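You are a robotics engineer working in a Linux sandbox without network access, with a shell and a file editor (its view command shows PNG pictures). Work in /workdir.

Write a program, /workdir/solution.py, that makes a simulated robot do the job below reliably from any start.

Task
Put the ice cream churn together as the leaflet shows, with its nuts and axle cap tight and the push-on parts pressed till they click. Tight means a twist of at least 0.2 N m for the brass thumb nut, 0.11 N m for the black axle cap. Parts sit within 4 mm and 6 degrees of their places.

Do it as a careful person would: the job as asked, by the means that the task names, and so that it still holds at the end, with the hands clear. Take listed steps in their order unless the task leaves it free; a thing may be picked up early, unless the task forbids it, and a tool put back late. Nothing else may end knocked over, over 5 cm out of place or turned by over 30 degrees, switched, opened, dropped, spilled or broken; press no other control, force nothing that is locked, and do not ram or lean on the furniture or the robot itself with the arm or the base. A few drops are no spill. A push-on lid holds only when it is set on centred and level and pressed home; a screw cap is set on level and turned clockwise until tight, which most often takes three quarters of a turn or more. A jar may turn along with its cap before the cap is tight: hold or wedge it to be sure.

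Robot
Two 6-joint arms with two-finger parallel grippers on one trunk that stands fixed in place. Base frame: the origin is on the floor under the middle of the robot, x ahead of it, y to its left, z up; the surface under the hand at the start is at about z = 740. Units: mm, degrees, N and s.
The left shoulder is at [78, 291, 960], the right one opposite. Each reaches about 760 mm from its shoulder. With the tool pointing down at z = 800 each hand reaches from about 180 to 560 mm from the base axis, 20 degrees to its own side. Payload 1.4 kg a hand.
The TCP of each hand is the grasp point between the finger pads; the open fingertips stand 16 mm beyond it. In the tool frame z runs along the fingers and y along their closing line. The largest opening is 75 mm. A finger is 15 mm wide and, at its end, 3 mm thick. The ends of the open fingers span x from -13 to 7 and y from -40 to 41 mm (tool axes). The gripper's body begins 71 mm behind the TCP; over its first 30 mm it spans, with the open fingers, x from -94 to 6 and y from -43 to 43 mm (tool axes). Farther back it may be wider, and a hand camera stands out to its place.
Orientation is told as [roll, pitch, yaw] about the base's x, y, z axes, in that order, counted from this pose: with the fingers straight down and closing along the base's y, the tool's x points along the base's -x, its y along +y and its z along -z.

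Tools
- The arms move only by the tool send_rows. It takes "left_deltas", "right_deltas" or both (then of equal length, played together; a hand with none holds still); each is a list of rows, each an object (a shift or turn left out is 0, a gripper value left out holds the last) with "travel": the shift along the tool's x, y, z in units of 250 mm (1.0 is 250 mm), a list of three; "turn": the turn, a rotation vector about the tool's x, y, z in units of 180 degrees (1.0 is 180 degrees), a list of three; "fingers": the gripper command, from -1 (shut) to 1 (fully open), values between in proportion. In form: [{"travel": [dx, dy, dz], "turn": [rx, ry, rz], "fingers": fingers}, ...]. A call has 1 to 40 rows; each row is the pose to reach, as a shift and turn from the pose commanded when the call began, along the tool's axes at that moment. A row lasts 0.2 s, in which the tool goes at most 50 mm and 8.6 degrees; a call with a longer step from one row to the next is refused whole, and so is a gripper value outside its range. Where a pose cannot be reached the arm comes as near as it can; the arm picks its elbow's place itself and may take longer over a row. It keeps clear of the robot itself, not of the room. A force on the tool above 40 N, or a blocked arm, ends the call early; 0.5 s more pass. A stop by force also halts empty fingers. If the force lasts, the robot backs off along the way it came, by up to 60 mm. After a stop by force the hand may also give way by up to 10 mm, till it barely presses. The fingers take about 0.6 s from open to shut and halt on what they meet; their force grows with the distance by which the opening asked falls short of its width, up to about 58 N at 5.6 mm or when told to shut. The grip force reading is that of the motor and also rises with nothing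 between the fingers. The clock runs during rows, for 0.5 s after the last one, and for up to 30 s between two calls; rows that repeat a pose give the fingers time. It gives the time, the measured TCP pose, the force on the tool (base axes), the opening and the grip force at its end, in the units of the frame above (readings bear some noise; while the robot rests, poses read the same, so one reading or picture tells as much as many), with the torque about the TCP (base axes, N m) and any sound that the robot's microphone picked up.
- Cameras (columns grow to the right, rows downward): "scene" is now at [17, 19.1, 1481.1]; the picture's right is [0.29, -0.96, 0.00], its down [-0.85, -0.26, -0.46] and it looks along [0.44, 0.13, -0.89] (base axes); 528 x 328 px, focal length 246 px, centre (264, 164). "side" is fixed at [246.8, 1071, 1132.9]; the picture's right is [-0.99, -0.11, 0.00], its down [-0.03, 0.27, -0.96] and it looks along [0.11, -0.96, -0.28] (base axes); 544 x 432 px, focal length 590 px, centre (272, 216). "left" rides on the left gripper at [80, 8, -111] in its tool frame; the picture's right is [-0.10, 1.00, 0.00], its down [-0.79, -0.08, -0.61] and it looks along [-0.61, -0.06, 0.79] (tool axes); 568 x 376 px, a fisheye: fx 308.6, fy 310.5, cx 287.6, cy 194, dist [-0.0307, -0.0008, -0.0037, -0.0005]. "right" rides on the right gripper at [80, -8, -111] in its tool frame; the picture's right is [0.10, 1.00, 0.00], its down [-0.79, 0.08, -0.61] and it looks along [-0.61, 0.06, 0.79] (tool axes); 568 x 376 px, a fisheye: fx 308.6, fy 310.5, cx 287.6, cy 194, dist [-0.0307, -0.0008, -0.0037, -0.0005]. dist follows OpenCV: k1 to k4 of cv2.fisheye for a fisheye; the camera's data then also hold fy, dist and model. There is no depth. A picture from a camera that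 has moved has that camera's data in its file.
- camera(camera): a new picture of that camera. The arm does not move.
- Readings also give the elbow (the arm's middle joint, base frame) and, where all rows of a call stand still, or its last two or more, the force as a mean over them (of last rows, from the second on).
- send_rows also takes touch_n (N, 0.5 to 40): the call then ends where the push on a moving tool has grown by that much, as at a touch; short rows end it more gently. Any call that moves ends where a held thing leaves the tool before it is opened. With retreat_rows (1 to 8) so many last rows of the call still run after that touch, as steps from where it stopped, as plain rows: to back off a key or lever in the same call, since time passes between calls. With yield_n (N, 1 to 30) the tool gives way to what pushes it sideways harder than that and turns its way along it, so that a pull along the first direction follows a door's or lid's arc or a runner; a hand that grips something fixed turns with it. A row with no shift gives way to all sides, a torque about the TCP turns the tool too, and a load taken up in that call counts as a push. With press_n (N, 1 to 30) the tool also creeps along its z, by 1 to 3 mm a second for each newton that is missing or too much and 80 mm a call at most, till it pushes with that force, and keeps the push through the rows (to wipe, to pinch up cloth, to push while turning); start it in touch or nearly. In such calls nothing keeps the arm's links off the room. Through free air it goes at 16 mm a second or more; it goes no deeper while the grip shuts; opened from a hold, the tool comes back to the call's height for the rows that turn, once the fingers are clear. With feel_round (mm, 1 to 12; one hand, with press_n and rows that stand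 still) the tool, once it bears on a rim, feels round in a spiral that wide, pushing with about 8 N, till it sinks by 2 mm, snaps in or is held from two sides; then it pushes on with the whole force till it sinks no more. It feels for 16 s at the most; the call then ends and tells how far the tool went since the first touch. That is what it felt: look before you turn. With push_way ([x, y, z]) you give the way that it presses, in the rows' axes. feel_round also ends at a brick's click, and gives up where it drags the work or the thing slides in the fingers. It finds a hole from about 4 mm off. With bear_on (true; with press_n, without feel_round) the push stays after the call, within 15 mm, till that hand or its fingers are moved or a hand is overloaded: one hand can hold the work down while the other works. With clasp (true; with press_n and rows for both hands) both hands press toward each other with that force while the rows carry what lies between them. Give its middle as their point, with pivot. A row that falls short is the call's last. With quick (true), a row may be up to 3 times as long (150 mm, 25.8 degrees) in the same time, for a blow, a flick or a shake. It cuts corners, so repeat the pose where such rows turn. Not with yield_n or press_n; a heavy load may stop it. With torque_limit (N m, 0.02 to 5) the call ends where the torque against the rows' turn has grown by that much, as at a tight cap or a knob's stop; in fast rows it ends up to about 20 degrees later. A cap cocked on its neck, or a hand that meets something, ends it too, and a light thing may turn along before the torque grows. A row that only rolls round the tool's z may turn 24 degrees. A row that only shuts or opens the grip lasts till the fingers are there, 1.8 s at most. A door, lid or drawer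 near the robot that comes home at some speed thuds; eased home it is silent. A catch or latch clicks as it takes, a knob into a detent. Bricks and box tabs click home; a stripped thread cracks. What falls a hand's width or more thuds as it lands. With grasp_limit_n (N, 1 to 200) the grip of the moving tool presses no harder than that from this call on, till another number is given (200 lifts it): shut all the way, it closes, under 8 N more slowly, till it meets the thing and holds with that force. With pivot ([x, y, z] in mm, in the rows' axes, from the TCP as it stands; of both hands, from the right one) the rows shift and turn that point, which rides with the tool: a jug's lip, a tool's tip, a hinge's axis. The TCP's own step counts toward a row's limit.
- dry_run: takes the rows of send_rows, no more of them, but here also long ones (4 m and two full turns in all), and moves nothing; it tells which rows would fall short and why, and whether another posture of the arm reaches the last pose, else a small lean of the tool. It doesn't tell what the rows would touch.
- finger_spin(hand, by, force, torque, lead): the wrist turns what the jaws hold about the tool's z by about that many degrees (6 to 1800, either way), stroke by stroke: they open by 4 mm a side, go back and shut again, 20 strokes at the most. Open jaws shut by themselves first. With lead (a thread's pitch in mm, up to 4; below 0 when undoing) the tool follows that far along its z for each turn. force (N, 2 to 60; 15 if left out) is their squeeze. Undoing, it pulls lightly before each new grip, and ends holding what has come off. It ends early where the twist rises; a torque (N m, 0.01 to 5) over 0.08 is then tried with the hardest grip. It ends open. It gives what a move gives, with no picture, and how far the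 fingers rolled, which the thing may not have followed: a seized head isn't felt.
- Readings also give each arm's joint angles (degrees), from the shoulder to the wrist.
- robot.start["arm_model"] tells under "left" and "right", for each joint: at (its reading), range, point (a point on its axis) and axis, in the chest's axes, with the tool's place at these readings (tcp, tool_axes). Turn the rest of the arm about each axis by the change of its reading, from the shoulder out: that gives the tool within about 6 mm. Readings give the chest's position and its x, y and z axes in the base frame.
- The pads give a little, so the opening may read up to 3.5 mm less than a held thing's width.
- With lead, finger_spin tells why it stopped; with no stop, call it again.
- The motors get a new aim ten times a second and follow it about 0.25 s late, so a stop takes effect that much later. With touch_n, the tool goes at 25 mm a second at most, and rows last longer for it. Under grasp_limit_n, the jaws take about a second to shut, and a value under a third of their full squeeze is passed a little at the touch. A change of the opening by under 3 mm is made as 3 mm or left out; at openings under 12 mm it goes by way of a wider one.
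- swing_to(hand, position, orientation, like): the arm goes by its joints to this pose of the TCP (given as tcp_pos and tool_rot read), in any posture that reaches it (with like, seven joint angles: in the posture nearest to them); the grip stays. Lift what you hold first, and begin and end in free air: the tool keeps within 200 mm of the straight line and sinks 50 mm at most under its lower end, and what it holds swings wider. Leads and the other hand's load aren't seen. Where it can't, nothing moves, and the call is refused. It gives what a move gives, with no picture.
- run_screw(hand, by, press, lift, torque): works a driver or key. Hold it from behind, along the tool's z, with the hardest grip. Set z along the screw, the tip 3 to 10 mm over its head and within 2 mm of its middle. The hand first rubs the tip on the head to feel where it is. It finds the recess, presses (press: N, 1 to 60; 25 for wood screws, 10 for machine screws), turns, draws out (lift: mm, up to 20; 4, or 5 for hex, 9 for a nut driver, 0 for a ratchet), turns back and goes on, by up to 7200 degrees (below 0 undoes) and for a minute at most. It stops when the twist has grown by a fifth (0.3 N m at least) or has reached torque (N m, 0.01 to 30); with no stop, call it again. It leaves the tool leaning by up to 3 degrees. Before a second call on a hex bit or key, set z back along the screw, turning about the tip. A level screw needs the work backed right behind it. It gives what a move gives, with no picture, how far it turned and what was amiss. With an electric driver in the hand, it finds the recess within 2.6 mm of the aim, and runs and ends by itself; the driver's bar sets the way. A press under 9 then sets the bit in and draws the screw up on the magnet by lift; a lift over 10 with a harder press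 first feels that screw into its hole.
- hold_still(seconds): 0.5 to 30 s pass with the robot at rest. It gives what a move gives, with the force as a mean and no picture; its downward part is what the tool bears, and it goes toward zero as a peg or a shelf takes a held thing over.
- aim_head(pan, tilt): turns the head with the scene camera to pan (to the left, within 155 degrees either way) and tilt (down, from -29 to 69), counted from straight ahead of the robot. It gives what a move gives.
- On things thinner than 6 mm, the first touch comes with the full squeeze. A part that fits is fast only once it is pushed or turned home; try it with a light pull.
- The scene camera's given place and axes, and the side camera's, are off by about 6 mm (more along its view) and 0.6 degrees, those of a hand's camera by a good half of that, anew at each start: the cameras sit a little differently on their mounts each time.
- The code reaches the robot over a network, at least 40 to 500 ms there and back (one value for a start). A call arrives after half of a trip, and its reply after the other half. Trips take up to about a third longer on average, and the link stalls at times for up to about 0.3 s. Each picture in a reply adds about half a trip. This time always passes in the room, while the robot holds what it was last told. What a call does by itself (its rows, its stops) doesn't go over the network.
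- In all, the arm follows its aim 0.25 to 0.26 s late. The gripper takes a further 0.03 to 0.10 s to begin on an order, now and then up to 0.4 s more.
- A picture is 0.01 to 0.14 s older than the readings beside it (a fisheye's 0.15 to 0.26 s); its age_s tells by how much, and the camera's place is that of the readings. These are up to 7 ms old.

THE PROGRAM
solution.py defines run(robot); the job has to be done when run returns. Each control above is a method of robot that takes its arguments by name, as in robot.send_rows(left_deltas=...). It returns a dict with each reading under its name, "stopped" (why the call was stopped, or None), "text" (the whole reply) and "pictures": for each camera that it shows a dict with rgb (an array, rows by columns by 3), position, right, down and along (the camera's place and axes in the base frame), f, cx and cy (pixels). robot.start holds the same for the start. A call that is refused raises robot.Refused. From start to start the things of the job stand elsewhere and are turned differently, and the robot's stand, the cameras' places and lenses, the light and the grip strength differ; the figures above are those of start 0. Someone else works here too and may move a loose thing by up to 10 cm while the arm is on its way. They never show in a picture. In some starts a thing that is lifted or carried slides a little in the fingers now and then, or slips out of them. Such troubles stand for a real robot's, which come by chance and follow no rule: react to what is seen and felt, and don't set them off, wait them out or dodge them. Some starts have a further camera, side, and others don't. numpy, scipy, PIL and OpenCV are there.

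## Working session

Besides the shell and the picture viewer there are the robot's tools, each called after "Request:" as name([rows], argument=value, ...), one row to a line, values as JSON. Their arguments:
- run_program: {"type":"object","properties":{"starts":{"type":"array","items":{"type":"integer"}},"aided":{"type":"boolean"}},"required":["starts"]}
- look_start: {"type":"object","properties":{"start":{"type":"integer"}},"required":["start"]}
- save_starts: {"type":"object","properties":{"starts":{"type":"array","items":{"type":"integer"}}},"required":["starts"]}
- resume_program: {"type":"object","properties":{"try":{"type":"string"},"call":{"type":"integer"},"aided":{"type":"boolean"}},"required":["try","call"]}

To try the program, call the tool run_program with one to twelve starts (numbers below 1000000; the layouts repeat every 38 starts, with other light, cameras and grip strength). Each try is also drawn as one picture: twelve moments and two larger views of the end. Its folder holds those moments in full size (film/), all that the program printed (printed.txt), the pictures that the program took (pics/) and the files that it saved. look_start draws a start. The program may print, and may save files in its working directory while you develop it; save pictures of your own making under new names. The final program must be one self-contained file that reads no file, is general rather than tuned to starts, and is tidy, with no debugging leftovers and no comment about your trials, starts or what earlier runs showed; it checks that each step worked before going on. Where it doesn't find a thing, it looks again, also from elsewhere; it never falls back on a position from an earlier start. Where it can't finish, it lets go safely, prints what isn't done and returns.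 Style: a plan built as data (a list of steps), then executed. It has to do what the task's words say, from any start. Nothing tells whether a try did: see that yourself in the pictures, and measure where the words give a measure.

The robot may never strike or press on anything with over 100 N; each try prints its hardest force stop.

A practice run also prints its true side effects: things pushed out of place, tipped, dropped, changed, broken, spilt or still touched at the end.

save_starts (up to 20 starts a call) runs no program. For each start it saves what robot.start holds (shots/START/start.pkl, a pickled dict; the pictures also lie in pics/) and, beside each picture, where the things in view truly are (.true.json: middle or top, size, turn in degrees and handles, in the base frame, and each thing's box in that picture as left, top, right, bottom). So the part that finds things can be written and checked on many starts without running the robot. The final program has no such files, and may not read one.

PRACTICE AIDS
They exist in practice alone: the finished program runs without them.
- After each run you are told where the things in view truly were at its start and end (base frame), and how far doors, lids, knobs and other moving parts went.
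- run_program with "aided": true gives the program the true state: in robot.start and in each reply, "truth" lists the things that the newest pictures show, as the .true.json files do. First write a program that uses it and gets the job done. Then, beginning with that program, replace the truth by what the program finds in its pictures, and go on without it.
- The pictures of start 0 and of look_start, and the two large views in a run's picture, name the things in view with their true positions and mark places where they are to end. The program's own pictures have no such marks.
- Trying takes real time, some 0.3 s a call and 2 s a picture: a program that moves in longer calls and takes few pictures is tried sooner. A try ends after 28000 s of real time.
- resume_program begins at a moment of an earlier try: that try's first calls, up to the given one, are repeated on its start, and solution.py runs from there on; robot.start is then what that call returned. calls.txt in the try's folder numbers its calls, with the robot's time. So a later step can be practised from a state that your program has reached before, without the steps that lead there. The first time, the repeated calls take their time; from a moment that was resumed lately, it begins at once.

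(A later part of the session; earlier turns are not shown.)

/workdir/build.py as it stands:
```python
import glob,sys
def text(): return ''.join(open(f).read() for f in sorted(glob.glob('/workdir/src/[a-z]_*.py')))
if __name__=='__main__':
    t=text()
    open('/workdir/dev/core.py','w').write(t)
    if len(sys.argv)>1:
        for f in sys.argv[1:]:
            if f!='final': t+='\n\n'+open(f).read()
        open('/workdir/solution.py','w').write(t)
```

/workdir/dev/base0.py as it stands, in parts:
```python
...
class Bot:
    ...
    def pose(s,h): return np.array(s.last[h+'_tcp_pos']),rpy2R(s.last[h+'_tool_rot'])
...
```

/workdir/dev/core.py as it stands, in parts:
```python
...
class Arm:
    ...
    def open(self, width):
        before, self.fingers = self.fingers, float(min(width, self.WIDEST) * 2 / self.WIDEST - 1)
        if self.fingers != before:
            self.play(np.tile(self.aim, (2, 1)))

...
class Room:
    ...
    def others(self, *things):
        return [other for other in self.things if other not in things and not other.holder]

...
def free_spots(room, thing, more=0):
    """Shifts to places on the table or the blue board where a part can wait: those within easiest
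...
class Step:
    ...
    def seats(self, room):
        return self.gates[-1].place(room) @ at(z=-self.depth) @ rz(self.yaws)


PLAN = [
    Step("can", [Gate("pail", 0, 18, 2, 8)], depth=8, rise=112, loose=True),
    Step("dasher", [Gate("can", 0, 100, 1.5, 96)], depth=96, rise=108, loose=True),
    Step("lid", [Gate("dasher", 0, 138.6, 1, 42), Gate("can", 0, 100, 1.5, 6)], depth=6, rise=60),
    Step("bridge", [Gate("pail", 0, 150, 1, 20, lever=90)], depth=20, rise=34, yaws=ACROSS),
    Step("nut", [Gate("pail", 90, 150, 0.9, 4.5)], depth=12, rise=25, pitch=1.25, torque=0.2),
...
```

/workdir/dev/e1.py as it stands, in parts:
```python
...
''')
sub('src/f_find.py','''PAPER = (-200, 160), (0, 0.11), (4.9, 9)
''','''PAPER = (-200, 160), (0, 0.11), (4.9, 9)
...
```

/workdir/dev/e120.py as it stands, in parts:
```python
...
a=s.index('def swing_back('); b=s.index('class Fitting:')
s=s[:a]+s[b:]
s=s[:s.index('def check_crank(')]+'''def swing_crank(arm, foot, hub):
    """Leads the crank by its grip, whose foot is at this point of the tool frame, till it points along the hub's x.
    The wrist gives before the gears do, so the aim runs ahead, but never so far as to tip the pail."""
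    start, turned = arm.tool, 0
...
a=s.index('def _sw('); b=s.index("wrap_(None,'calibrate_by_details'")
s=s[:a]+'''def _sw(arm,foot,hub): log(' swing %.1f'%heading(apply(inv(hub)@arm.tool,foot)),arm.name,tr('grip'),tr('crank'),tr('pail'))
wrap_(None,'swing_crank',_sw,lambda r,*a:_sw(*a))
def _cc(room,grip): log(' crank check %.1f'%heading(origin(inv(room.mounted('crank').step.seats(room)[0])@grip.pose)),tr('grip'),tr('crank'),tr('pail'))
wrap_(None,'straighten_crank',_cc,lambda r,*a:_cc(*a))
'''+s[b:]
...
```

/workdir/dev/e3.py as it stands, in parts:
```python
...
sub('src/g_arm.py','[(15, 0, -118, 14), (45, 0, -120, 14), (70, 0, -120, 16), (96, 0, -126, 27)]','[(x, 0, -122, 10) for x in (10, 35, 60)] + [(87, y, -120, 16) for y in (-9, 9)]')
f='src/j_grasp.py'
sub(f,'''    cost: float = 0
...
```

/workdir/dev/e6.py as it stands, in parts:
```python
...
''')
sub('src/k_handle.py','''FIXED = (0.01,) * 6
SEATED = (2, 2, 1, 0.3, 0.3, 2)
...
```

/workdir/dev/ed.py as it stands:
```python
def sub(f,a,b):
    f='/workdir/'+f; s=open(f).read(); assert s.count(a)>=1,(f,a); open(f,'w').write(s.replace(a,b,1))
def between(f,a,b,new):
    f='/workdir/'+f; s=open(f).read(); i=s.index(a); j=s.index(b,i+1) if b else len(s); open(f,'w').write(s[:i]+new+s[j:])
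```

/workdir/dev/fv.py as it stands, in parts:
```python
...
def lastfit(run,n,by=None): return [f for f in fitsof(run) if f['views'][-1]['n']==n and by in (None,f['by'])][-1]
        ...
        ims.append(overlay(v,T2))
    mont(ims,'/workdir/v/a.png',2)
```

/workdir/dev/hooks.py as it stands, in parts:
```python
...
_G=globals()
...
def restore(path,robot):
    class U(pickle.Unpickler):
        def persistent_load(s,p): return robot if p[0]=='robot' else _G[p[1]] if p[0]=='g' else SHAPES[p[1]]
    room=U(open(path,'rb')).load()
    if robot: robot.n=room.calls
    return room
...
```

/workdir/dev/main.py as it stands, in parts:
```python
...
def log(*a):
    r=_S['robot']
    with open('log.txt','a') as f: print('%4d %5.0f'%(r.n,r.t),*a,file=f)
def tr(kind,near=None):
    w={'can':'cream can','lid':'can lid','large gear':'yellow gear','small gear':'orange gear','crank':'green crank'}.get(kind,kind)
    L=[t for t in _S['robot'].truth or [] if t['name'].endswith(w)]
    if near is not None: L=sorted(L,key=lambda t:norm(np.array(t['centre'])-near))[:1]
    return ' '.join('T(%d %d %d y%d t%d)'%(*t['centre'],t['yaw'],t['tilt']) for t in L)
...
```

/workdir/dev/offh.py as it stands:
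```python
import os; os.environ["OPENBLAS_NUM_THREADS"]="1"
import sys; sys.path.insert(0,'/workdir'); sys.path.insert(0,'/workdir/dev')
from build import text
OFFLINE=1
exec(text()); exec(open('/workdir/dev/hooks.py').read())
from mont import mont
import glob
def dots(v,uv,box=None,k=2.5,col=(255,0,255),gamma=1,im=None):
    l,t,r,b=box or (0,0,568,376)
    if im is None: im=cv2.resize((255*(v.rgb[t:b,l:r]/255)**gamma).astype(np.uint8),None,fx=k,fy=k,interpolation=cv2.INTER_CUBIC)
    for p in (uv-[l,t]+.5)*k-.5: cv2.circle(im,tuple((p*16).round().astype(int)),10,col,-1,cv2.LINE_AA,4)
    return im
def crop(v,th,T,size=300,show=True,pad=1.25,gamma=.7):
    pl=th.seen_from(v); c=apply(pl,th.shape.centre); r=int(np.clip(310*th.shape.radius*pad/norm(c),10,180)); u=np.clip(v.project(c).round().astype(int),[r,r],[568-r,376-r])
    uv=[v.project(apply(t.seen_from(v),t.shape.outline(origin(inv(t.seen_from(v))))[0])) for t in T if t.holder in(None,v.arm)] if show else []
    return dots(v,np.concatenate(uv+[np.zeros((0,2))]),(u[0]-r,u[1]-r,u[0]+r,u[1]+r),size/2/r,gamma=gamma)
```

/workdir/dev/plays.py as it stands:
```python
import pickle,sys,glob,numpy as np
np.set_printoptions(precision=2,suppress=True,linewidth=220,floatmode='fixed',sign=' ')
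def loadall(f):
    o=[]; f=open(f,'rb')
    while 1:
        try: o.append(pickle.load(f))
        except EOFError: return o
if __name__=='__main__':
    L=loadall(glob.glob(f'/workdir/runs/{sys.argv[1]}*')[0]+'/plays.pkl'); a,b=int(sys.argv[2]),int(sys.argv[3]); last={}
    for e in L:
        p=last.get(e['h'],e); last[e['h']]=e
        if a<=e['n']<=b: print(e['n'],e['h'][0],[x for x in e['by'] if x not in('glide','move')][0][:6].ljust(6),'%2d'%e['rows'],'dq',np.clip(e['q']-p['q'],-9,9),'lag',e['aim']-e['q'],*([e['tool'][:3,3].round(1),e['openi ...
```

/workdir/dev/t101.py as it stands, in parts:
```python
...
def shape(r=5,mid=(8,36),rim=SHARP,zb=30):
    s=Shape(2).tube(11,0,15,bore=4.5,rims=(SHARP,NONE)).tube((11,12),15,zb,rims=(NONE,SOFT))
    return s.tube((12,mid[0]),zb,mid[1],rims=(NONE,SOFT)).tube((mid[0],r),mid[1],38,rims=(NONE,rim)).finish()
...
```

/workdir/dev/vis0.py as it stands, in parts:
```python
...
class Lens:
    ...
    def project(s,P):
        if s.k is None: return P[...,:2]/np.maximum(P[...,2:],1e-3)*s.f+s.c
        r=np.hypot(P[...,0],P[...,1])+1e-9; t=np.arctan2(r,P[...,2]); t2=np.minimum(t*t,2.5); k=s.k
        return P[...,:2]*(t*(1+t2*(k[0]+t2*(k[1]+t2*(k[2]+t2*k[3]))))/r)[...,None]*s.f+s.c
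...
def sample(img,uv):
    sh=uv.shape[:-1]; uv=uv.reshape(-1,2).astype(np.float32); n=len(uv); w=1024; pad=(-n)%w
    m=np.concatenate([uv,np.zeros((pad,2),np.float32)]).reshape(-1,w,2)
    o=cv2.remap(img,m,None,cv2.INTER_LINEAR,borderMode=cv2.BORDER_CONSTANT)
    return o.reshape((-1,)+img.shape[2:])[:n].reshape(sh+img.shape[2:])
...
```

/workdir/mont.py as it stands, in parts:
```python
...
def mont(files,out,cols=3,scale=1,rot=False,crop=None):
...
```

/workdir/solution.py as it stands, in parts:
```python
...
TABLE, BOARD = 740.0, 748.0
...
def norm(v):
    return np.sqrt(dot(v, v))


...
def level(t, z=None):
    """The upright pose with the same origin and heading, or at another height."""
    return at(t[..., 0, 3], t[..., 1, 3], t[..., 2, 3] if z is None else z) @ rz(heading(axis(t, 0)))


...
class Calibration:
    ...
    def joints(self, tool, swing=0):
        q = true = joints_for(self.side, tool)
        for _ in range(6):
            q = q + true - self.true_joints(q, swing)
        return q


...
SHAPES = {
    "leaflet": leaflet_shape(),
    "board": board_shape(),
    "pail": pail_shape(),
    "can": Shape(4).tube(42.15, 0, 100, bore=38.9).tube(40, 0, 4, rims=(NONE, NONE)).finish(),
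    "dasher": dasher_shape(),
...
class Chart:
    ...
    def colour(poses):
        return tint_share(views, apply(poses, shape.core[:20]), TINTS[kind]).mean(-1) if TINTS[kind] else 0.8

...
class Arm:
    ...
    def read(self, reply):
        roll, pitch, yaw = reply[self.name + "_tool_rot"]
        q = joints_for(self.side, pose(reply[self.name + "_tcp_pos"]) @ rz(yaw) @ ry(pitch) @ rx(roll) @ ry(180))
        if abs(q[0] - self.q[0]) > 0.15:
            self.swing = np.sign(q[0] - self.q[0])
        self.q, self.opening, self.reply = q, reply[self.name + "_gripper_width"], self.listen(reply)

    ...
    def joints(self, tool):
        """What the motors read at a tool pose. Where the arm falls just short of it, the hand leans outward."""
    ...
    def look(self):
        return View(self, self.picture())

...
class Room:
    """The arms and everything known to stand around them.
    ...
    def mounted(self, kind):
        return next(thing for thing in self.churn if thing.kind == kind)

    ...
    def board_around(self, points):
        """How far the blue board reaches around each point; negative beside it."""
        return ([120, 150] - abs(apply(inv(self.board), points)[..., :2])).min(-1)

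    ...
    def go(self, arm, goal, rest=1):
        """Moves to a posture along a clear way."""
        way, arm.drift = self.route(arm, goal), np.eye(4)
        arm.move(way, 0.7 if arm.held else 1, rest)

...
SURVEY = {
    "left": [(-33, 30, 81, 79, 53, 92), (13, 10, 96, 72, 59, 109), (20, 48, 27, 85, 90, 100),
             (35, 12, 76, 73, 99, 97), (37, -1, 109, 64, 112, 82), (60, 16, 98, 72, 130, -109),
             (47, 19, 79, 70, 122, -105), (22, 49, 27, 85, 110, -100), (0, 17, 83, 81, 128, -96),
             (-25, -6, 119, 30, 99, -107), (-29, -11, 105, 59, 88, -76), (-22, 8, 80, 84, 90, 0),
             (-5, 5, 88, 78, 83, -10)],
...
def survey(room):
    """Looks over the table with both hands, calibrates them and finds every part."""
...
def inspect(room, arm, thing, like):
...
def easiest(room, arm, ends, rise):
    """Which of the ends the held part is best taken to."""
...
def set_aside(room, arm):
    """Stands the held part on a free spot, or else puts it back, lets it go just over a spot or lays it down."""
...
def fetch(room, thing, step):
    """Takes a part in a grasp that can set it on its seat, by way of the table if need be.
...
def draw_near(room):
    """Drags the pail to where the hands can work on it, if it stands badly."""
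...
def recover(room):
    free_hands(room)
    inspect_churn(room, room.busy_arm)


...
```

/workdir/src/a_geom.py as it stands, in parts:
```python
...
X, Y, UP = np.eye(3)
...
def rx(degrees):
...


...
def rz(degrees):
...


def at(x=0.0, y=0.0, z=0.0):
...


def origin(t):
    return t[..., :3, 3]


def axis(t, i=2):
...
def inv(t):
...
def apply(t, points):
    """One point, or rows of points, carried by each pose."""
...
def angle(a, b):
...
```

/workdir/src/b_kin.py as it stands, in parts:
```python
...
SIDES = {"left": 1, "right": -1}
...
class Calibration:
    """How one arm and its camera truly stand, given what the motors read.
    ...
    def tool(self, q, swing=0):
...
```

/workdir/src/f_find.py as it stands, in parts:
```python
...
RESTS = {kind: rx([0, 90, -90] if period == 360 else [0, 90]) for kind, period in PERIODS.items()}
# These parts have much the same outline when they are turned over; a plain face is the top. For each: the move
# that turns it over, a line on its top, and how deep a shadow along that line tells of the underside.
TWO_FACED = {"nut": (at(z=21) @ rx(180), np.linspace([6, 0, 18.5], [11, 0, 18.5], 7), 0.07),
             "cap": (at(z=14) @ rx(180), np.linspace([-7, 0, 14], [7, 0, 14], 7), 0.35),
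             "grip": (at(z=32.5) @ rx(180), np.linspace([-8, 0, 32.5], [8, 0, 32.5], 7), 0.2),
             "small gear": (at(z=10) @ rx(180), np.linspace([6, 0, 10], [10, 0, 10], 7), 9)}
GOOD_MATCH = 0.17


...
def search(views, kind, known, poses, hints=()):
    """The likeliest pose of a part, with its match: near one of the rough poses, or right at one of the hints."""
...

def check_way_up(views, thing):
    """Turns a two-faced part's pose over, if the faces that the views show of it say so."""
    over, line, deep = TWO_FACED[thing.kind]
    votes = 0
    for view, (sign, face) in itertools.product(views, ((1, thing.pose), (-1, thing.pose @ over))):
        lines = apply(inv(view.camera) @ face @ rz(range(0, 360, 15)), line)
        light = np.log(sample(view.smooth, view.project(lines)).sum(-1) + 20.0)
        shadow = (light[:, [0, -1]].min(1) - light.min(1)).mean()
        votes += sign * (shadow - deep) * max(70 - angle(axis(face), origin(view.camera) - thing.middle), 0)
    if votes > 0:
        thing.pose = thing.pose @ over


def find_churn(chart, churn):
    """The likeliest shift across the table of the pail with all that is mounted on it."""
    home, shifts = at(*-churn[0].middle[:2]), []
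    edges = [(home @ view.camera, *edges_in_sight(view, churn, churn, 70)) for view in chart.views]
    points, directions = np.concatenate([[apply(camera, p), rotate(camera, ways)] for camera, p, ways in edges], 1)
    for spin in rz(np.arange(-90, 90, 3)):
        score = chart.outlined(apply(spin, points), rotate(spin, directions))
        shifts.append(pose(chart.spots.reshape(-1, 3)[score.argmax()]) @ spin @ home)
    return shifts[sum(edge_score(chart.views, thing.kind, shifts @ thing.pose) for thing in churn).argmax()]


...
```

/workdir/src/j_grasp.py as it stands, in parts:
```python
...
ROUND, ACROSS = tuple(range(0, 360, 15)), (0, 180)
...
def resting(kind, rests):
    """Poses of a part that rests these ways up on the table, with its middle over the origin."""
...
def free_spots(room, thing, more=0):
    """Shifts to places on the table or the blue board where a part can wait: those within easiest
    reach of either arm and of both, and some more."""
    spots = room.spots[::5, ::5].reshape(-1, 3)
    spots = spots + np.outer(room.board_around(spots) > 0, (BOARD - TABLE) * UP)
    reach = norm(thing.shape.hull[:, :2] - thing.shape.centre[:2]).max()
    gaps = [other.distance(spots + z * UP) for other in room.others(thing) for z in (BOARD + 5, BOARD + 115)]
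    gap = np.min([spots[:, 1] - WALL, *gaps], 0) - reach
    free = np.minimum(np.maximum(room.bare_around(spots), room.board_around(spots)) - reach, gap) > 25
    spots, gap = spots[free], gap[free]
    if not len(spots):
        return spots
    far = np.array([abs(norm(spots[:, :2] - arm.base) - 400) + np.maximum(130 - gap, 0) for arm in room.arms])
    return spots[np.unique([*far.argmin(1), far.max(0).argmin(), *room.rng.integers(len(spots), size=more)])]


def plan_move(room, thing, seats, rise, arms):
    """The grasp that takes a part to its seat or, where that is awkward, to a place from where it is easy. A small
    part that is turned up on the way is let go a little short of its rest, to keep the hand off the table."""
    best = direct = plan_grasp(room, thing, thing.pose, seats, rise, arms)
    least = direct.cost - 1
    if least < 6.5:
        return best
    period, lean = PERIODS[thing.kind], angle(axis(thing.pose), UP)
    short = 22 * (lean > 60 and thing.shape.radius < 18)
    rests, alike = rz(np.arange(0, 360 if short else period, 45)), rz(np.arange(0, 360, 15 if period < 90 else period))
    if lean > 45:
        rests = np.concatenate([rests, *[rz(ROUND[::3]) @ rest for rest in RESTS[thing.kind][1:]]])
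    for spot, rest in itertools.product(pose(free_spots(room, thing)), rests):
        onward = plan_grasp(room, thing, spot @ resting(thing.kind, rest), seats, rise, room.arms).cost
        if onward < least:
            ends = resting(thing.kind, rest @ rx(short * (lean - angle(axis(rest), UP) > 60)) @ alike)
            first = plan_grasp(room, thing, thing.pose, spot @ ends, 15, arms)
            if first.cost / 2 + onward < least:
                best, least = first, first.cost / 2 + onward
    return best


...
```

View /workdir/runs/060_start262/film.png

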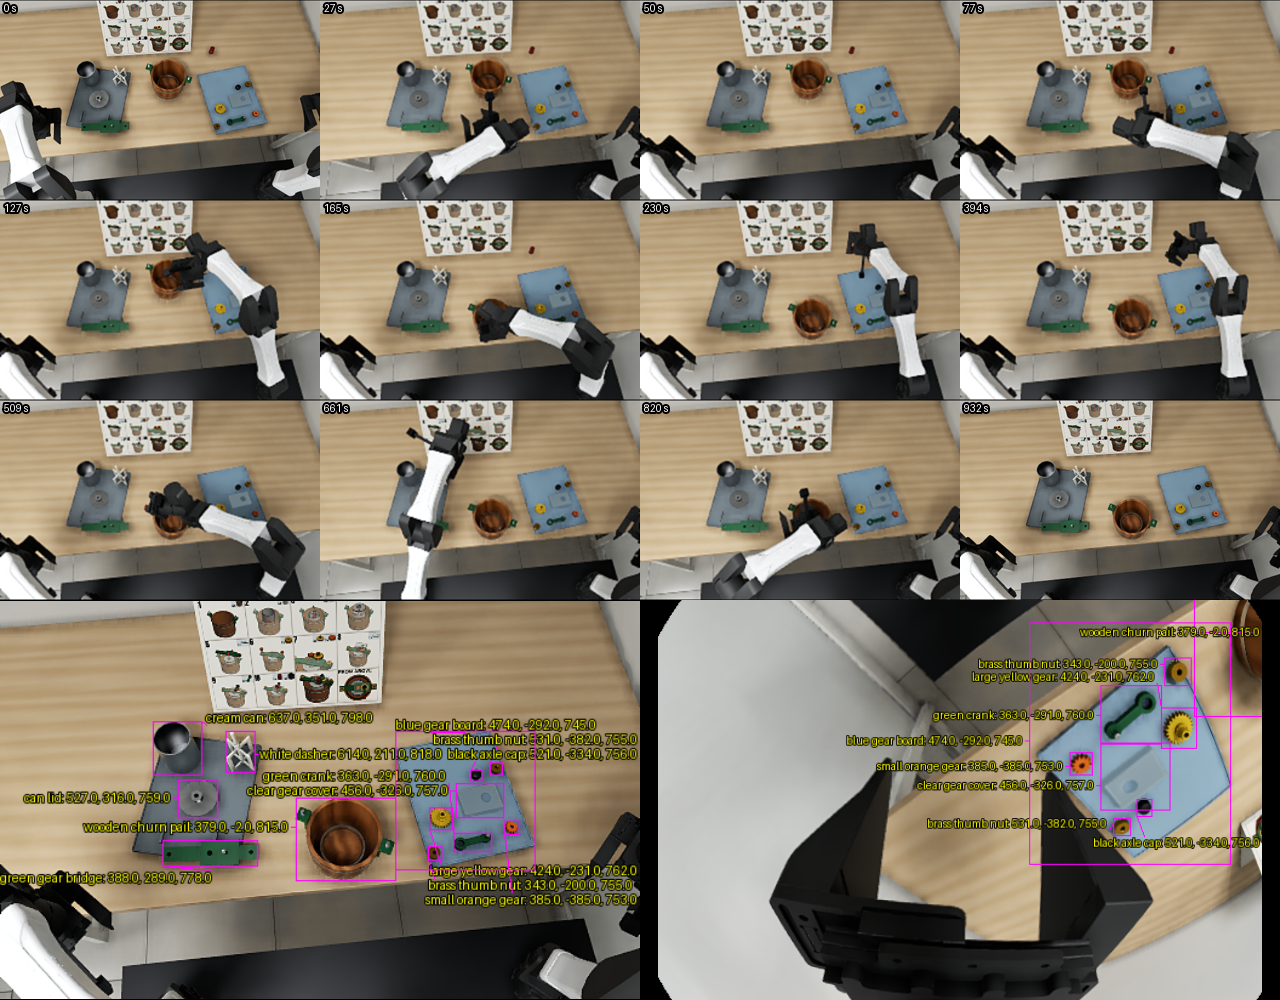

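```bash
cd /workdir/dev && cat > t116.py <<'E'
from fv import *
for n in 172,199,225:
    f=lastfit('060_265',n,'inspect'); g=[t for t in f['things'] if t['fit']][0]['pose']; print(n,'axis',axis(g),origin(g))
    for v in f['views']:
        c=Calibration(SIDES[v['h']],*v['cal']); cam=c.tool(v['q'],v['swing'])@c.mount; p=apply(inv(cam),apply(g,19*UP)); print('  ',v['n'],'angle to top %.0f'%angle(axis(g),origin(cam)-apply(g,19*UP)),origin(cam),p)
print([t for t in f['views'][0]['truth'] if 'grip' in t['name']])
ims=[]; S=[]
for d in sorted(glob.glob('/workdir/runs/0[345]*/s57.pkl'))[::-1]:
    try: room=restore(d,None)
    except Exception as e: continue
    if getattr(room,'board',None) is None or len(ims)>=72: continue
    im=np.dstack([np.uint8(np.clip(room.bare*3,0,160))+60*np.uint8(room.bare>0)]*3).copy(); px=lambda p:np.int32((p[...,:2]-room.spots[0,0,:2])/3)
    cv2.polylines(im,[px(apply(room.board,np.array([[-120,-150,0],[120,-150,0],[120,150,0],[-120,150,0]])))],True,(0,120,255),2)
    for t in room.things: cv2.circle(im,tuple(px(t.middle)),4,(0,200,0),-1)
    cv2.polylines(im,[px(apply(room.things[0].pose,np.array([[0,-210,0],[0,210,0]])))],True,(255,255,0),2)
    g=[t for t in room.things if t.kind=='grip'][0]
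    for s in free_spots(room,g): cv2.circle(im,tuple(px(s)),6,(255,0,0),-1)
    im=np.ascontiguousarray(im.transpose(1,0,2)[::-1,::-1]); cv2.putText(im,d.split('/')[3],(5,25),0,.9,(255,0,255),2); ims.append(im)
mont(ims,'/workdir/v/a.png',8,.5); print(len(ims))
E
time python3 t116.py
```

```text
172 axis [-0.01 -0.01 -1.00] [406.68 -81.28 785.63]
   168 angle to top 157 [494.23 -50.98 981.98] [-50.80 -60.30 220.86]
   170 angle to top 157 [368.94 -18.48 937.17] [ 15.21 -76.41 168.54]
   172 angle to top 165 [437.84 -38.40 951.00] [ 18.47 -71.07 177.31]
199 axis [ 0.71  0.71 -0.02] [397.51 -91.90 759.67]
   195 angle to top 149 [ 271.93 -215.89  881.45] [ -5.56 -32.53 228.12]
   197 angle to top 99 [ 401.12 -110.20  959.02] [ 49.56 -56.72 187.92]
   199 angle to top 129 [ 330.41 -147.79  894.73] [ 22.64 -50.05 163.14]
225 axis [ 0.69 -0.73  0.02] [394.55 -69.04 759.14]
   221 angle to top 145 [ 270.87   55.68  890.87] [ -2.30 -73.26 223.04]
   223 angle to top 96 [399.83 -57.88 930.20] [ 18.50 -40.96 166.66]
   225 angle to top 131 [ 315.12    4.47  897.40] [  4.78 -72.68 172.82]
[{'name': 'red crank grip', 'centre': [408.0, -83.0, 759.0], 'size': [24.0, 24.0, 38.0], 'yaw': 43.0, 'tilt': 89, 'foot_top_z': [743.0, 776.0]}]
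72
real	0m4.876s
user	0m3.266s
sys	0m0.459s
```

View /workdir/v/a.png

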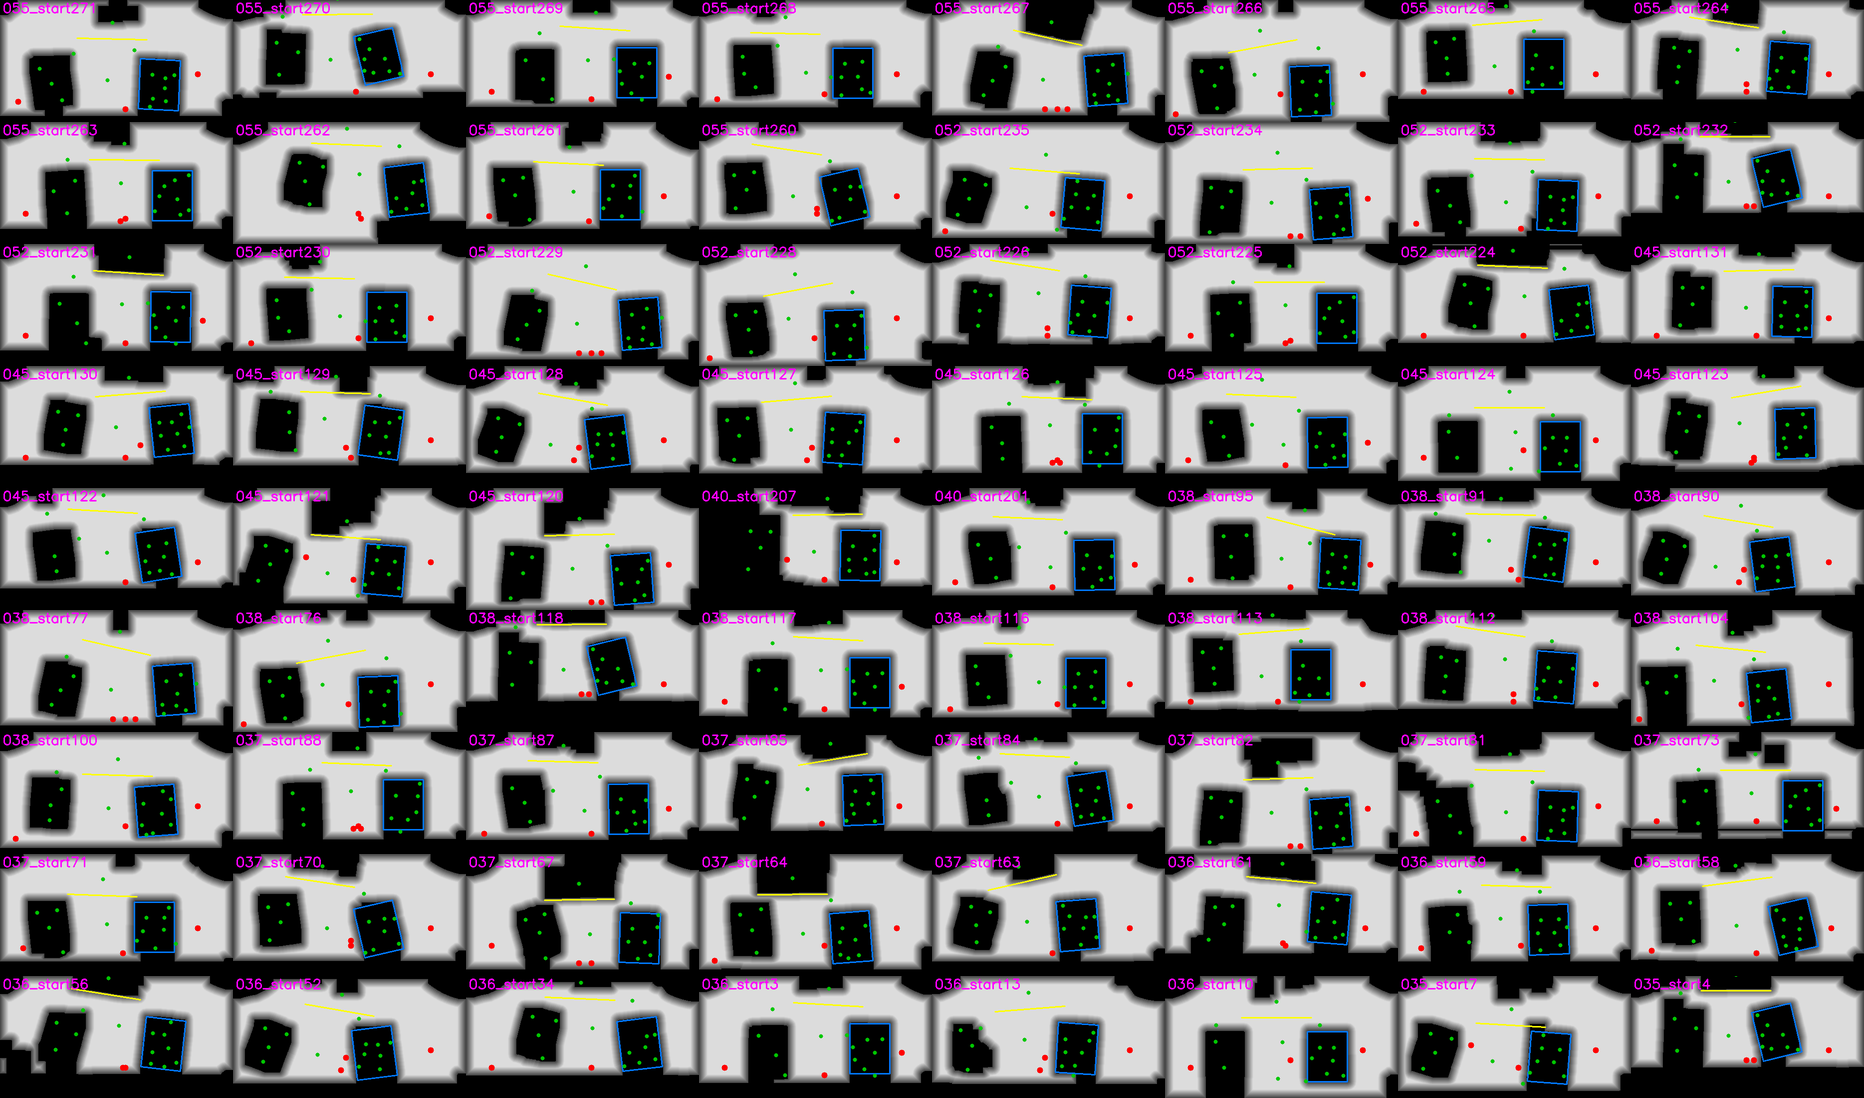

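```bash
cd /workdir/dev && grep -n "^ 199" ../runs/060_start265/log.txt | cut -c1-110; cat > t117.py <<'E'
from offh import *
R=[]
for d in sorted(glob.glob('/workdir/runs/0[345]*/s57.pkl'))[::-1]:
    try: room=restore(d,None)
    except Exception as e: continue
    if getattr(room,'board',None) is None: continue
    c=apply(room.board,np.array([[-120,-150,0],[120,-150,0],[120,150,0],[-120,150,0]]))[:,0].min()
    edge=room.spots[0,np.argmax((room.bare>0).mean(0)>.25),0]
    g=[t for t in room.things if t.kind=='grip'][0]
    R.append((int(d.split('start')[1].split('/')[0])%38,round(c),round(edge),round(c-edge),round(free_spots(room,g)[:,0].min()-c)))
import collections
for k,v in itertools.groupby(sorted(R),lambda r:r[0]): v=list(v); print(k,v[0][1],[x[3] for x in v],[x[4] for x in v])
E
python3 t117.py
python3 - <<'E'
from ed import *
between('src/f_find.py','# These parts have much the same outline','GOOD_MATCH =','''# These parts have much the same outline when they are turned over; a plain face is the top. For each: the move
# that turns it over, a line on its top, how deep a shadow along that line tells of the underside, and how much
# the match of its edges counts beside that.
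TWO_FACED = {"nut": (at(z=21) @ rx(180), np.linspace([6, 0, 18.5], [11, 0, 18.5], 7), 0.07, 0),
             "cap": (at(z=14) @ rx(180), np.linspace([-7, 0, 14], [7, 0, 14], 7), 0.35, 0),
             "grip": (at(z=32.5) @ rx(180), np.linspace([-8, 0, 32.5], [8, 0, 32.5], 7), 0.3, 100),
             "small gear": (at(z=10) @ rx(180), np.linspace([6, 0, 10], [10, 0, 10], 7), 9, 0)}
''')
between('src/f_find.py','def check_way_up','def find_churn','''def check_way_up(views, thing, known):
    """Turns a two-faced part's pose over, if the faces and edges that the views show of it say so."""
    over, line, deep, trust = TWO_FACED[thing.kind]
    votes = 0
    for sign, face in (1, thing.pose), (-1, thing.pose @ over):
        votes -= sign * trust * search(views, thing.kind, known, face[None], [face]).match
        for view in views:
            lines = apply(inv(view.camera) @ face @ rz(range(0, 360, 15)), line)
            light = np.log(sample(view.smooth, view.project(lines)).sum(-1) + 20.0)
            shadow = (light[:, [0, -1]].min(1) - light.min(1)).mean()
            votes += sign * (shadow - deep) * max(70 - angle(axis(face), origin(view.camera) - thing.middle), 0)
    if votes > 0:
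        thing.pose = thing.pose @ over


''')
sub('src/k_handle.py','check_way_up(views, thing)','check_way_up(views, thing, room.others(thing))')
sub('src/j_grasp.py','short = 22 * (lean > 60 and thing.shape.radius < 18)','short = 22 * (lean > (60 if thing.shape.radius < 18 else 135))')
E
cat > t118.py <<'E'
from offh import *
from multiprocessing import Pool
def gr(g): return 'none' if not g.arm else '%s %.1f %s r%d t%.0f'%(g.arm.name[0],g.cost,g.hold.point[2],g.hold.roll,angle(axis(g.tool),-UP))
def job(a):
    s,spot=a; d=f'/workdir/runs/055_start{s}'
    n=[l.split()[0] for l in open(d+'/log.txt') if '== 11 grip' in l]
    room=restore(f'{d}/s{n[0]}.pkl',None); g=[t for t in room.things if t.kind=='grip'][0]; step=PLAN[-1]; seats=step.seats(room)
    g.misses=1; g.pose=pose(spot)@resting('grip',rx(180)); t=time.time()
    G=plan_move(room,g,seats,step.rise,room.arms)
    return a,gr(G),G.arm and (round(angle(axis(G.ends[0]),UP)),origin(G.ends[0])),round(time.time()-t)
with Pool(2) as p:
    for o in p.imap(job,[(271,(335,-378,0)),(263,(427,-480,0)),(263,(300,190,0)),(263,(330,595,0))]): print(o)
E
time python3 t118.py
```

```text
85: 199   480    search grip 0.31 [407. -82. 759.] 89
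86: 199   480    search grip 0.15 [404. -86. 762.] 13
87: 199   480    search grip 0.30 [407. -82. 759.] 89
88: 199   480  real check flips True
89: 199   480  inspect grip (410.4 -79.0 759.3 y-45 t91.1 m0.24) T(409 -82 760 y-42 t88)
90: 199   480  plan right cost 2.8 hold (0, 0, 20) tilt 95 relay [417.89 -92.92 759.99]
0 179 [29, 31, 32] [16, 14, 13]
1 245 [56, 56, 56] [-20, -20, -20]
2 290 [56, 55, 56, 53] [-20, -7, -8, -8]
3 292 [52, 58, 55, 55, 56] [-7, -10, -10, -10, -11]
4 369 [75, 37, 35, 35] [-39, 5, 4, 4]
5 218 [32, 30, 30] [7, 18, 15]
6 177 [27, 28, 28] [18, 17, 17]
7 229 [43, 40, 40] [-4, 101, 98]
8 314 [35, 31] [1, 14]
9 321 [33, 75] [9, -24]
10 245 [95, 97, 55] [85, 83, 83]
11 268 [31, 35, 33] [17, 1, 15]
12 295 [58, 55] [5, 5]
13 288 [54, 52, 53] [27, 26, 25]
14 257 [20, 23, 22] [58, 55, 53]
15 317 [32, 33] [13, 12]
16 333 [45] [-3]
17 324 [39, 34] [6, 5]
18 312 [18] [18]
19 270 [30] [15]
20 273 [36] [12]
21 274 [37] [41]
22 289 [49] [-4]
23 336 [51] [-6]
24 251 [65] [-11]
25 295 [58] [-10]
26 224 [35] [16]
27 322 [34] [8]
28 204 [15, 19] [21, 20]
29 223 [34] [2]
30 223 [34] [32]
32 258 [21, 18] [72, 72]
33 293 [56, 55] [-8, -10]
34 309 [21, 160, 25, 25] [21, -10, 20, 20]
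35 285 [48, 49, 49] [0, -4, 56]
36 318 [33, 40, 32] [12, 11, 10]
37 344 [71, 58] [-14, -16]
((271, (335, -378, 0)), 'r 8.7 8 r0 t140', (112, array([ 446.98, -428.05,  762.35])), 23)
((263, (427, -480, 0)), 'r 6.5 20 r0 t145', (112, array([ 449.98, -381.92,  770.35])), 21)
((263, (300, 190, 0)), 'l 5.4 8 r0 t140', (112, array([341.95, 583.02, 762.35])), 32)
((263, (330, 595, 0)), 'l 4.9 20 r0 t145', (112, array([341.95, 583.02, 762.35])), 26)
real	0m53.901s
user	1m32.013s
sys	0m3.813s
```

```bash
cd /workdir/dev && python3 - <<'E'
from ed import *
sub('src/j_grasp.py','''    reach of either arm and of both, and some more."""
    spots = room.spots[::5, ::5].reshape(-1, 3)
    spots = spots + np.outer(room.board_around(spots) > 0, (BOARD - TABLE) * UP)
    reach = norm(thing.shape.hull[:, :2] - thing.shape.centre[:2]).max()
''','''    reach of either arm and of both, and some more. None lies before the board's nearest corner,
    since the floor can have the table's colour."""
    reach = norm(thing.shape.hull[:, :2] - thing.shape.centre[:2]).max()
    spots = room.spots[::5, ::5].reshape(-1, 3)
    spots = spots[spots[:, 0] - reach / 2 > apply(room.board, SHAPES["board"].hull)[:, 0].min()]
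    spots = spots + np.outer(room.board_around(spots) > 0, (BOARD - TABLE) * UP)
''')
E
cat > griptest.py <<'E'
class FakeStep:
    rise=26
    def seats(s,room): return level(room.mounted('pail').pose@at(36,-60,168))@rz(ROUND)
LIMIT=750
def _run(robot):
    room=Room(robot); survey(room); g=[t for t in room.things if t.kind=='grip'][0]
    real=check_way_up
    def logged(views,thing,known):
        p=thing.pose; real(views,thing,known); w=thing.pose@TWO_FACED['grip'][0]; o=search(views,'grip',known,w[None],[w]); w=o.pose; real(views,o,known)
        log(' CHECK flips',p is not thing.pose,'axis',axis(thing.pose),'flips the reverse back',w is not o.pose); return w
    def wrong(views,thing,known): thing.pose=logged(views,thing,known)
    _G['check_way_up']=logged
    for k in range(3): inspect(room,room.arms[1],g,np.array(SURVEY['right'][(1,6,10)[k]]))
    for check in wrong,logged:
        _G['check_way_up']=check; log('PHASE',check.__name__)
        for k in range(2):
            try:
                if k: recover(room)
                draw_near(room); fetch(room,g,FakeStep())
                if check is wrong: set_aside(room,g.holder)
                else:
                    a=g.holder; S=FakeStep().seats(room); room.go(a,a.joints(S[easiest(room,a,S,26)]@at(z=26)@inv(g.pose)),3); a.look()
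                break
            except Trouble as t: print(check.__name__,t); g.misses+=1
        g.misses=1; robot.camera(camera='scene'); print('after',check.__name__,tr('grip'))
E
cd .. && python3 build.py final && cp solution.py final_061.py && python3 build.py dev/hooks.py dev/main.py dev/griptest.py && python3 -c "import ast;ast.parse(open('solution.py').read())" && diff final_061.py src_old6/final_057.py; cd dev; python3 t117.py | awk '{print}' | sed -n '2,5p;33,35p'
```

```text
767,772c767,770
< # that turns it over, a line on its top, how deep a shadow along that line tells of the underside, and how much
< # the match of its edges counts beside that.
< TWO_FACED = {"nut": (at(z=21) @ rx(180), np.linspace([6, 0, 18.5], [11, 0, 18.5], 7), 0.07, 0),
<              "cap": (at(z=14) @ rx(180), np.linspace([-7, 0, 14], [7, 0, 14], 7), 0.35, 0),
<              "grip": (at(z=32.5) @ rx(180), np.linspace([-8, 0, 32.5], [8, 0, 32.5], 7), 0.3, 100),
<              "small gear": (at(z=10) @ rx(180), np.linspace([6, 0, 10], [10, 0, 10], 7), 9, 0)}
---
> # that turns it over, a line on its top, and how deep a shadow along that line tells of the underside.
> TWO_FACED = {"nut": (at(z=21) @ rx(180), np.linspace([6, 0, 18.5], [11, 0, 18.5], 7), 0.07),
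>              "cap": (at(z=14) @ rx(180), np.linspace([-7, 0, 14], [7, 0, 14], 7), 0.35),
>              "small gear": (at(z=10) @ rx(180), np.linspace([6, 0, 10], [10, 0, 10], 7), 9)}
1006,1008c1004,1006
< def check_way_up(views, thing, known):
<     """Turns a two-faced part's pose over, if the faces and edges that the views show of it say so."""
<     over, line, deep, trust = TWO_FACED[thing.kind]
---
> def check_way_up(views, thing):
>     """Turns a two-faced part's pose over, if the faces that the views show of it say so."""
>     over, line, deep = TWO_FACED[thing.kind]
1010,1016c1008,1012
<     for sign, face in (1, thing.pose), (-1, thing.pose @ over):
<         votes -= sign * trust * search(views, thing.kind, known, face[None], [face]).match
<         for view in views:
<             lines = apply(inv(view.camera) @ face @ rz(range(0, 360, 15)), line)
<             light = np.log(sample(view.smooth, view.project(lines)).sum(-1) + 20.0)
<             shadow = (light[:, [0, -1]].min(1) - light.min(1)).mean()
<             votes += sign * (shadow - deep) * max(70 - angle(axis(face), origin(view.camera) - thing.middle), 0)
---
>     for view, (sign, face) in itertools.product(views, ((1, thing.pose), (-1, thing.pose @ over))):
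>         lines = apply(inv(view.camera) @ face @ rz(range(0, 360, 15)), line)
>         light = np.log(sample(view.smooth, view.project(lines)).sum(-1) + 20.0)
>         shadow = (light[:, [0, -1]].min(1) - light.min(1)).mean()
>         votes += sign * (shadow - deep) * max(70 - angle(axis(face), origin(view.camera) - thing.middle), 0)
1620,1622c1616
<     reach of either arm and of both, and some more. None lies before the board's nearest corner,
<     since the floor can have the table's colour."""
<     reach = norm(thing.shape.hull[:, :2] - thing.shape.centre[:2]).max()
---
>     reach of either arm and of both, and some more."""
1624d1617
<     spots = spots[spots[:, 0] - reach / 2 > apply(room.board, SHAPES["board"].hull)[:, 0].min()]
1625a1619
>     reach = norm(thing.shape.hull[:, :2] - thing.shape.centre[:2]).max()
1644c1638
<     short = 22 * (lean > (60 if thing.shape.radius < 18 else 135))
---
>     short = 22 * (lean > 60 and thing.shape.radius < 18)
1772c1766
<             check_way_up(views, thing, room.others(thing))
---
>             check_way_up(views, thing)
1 245 [56, 56, 56] [10, 10, 10]
2 290 [56, 55, 56, 53] [10, 8, 7, 7]
3 292 [52, 58, 55, 55, 56] [8, 20, 20, 20, 19]
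4 369 [75, 37, 35, 35] [21, 20, 19, 19]
33 293 [56, 55] [7, 20]
34 309 [21, 160, 25, 25] [21, 20, 20, 20]
35 285 [48, 49, 49] [15, 11, 56]
```

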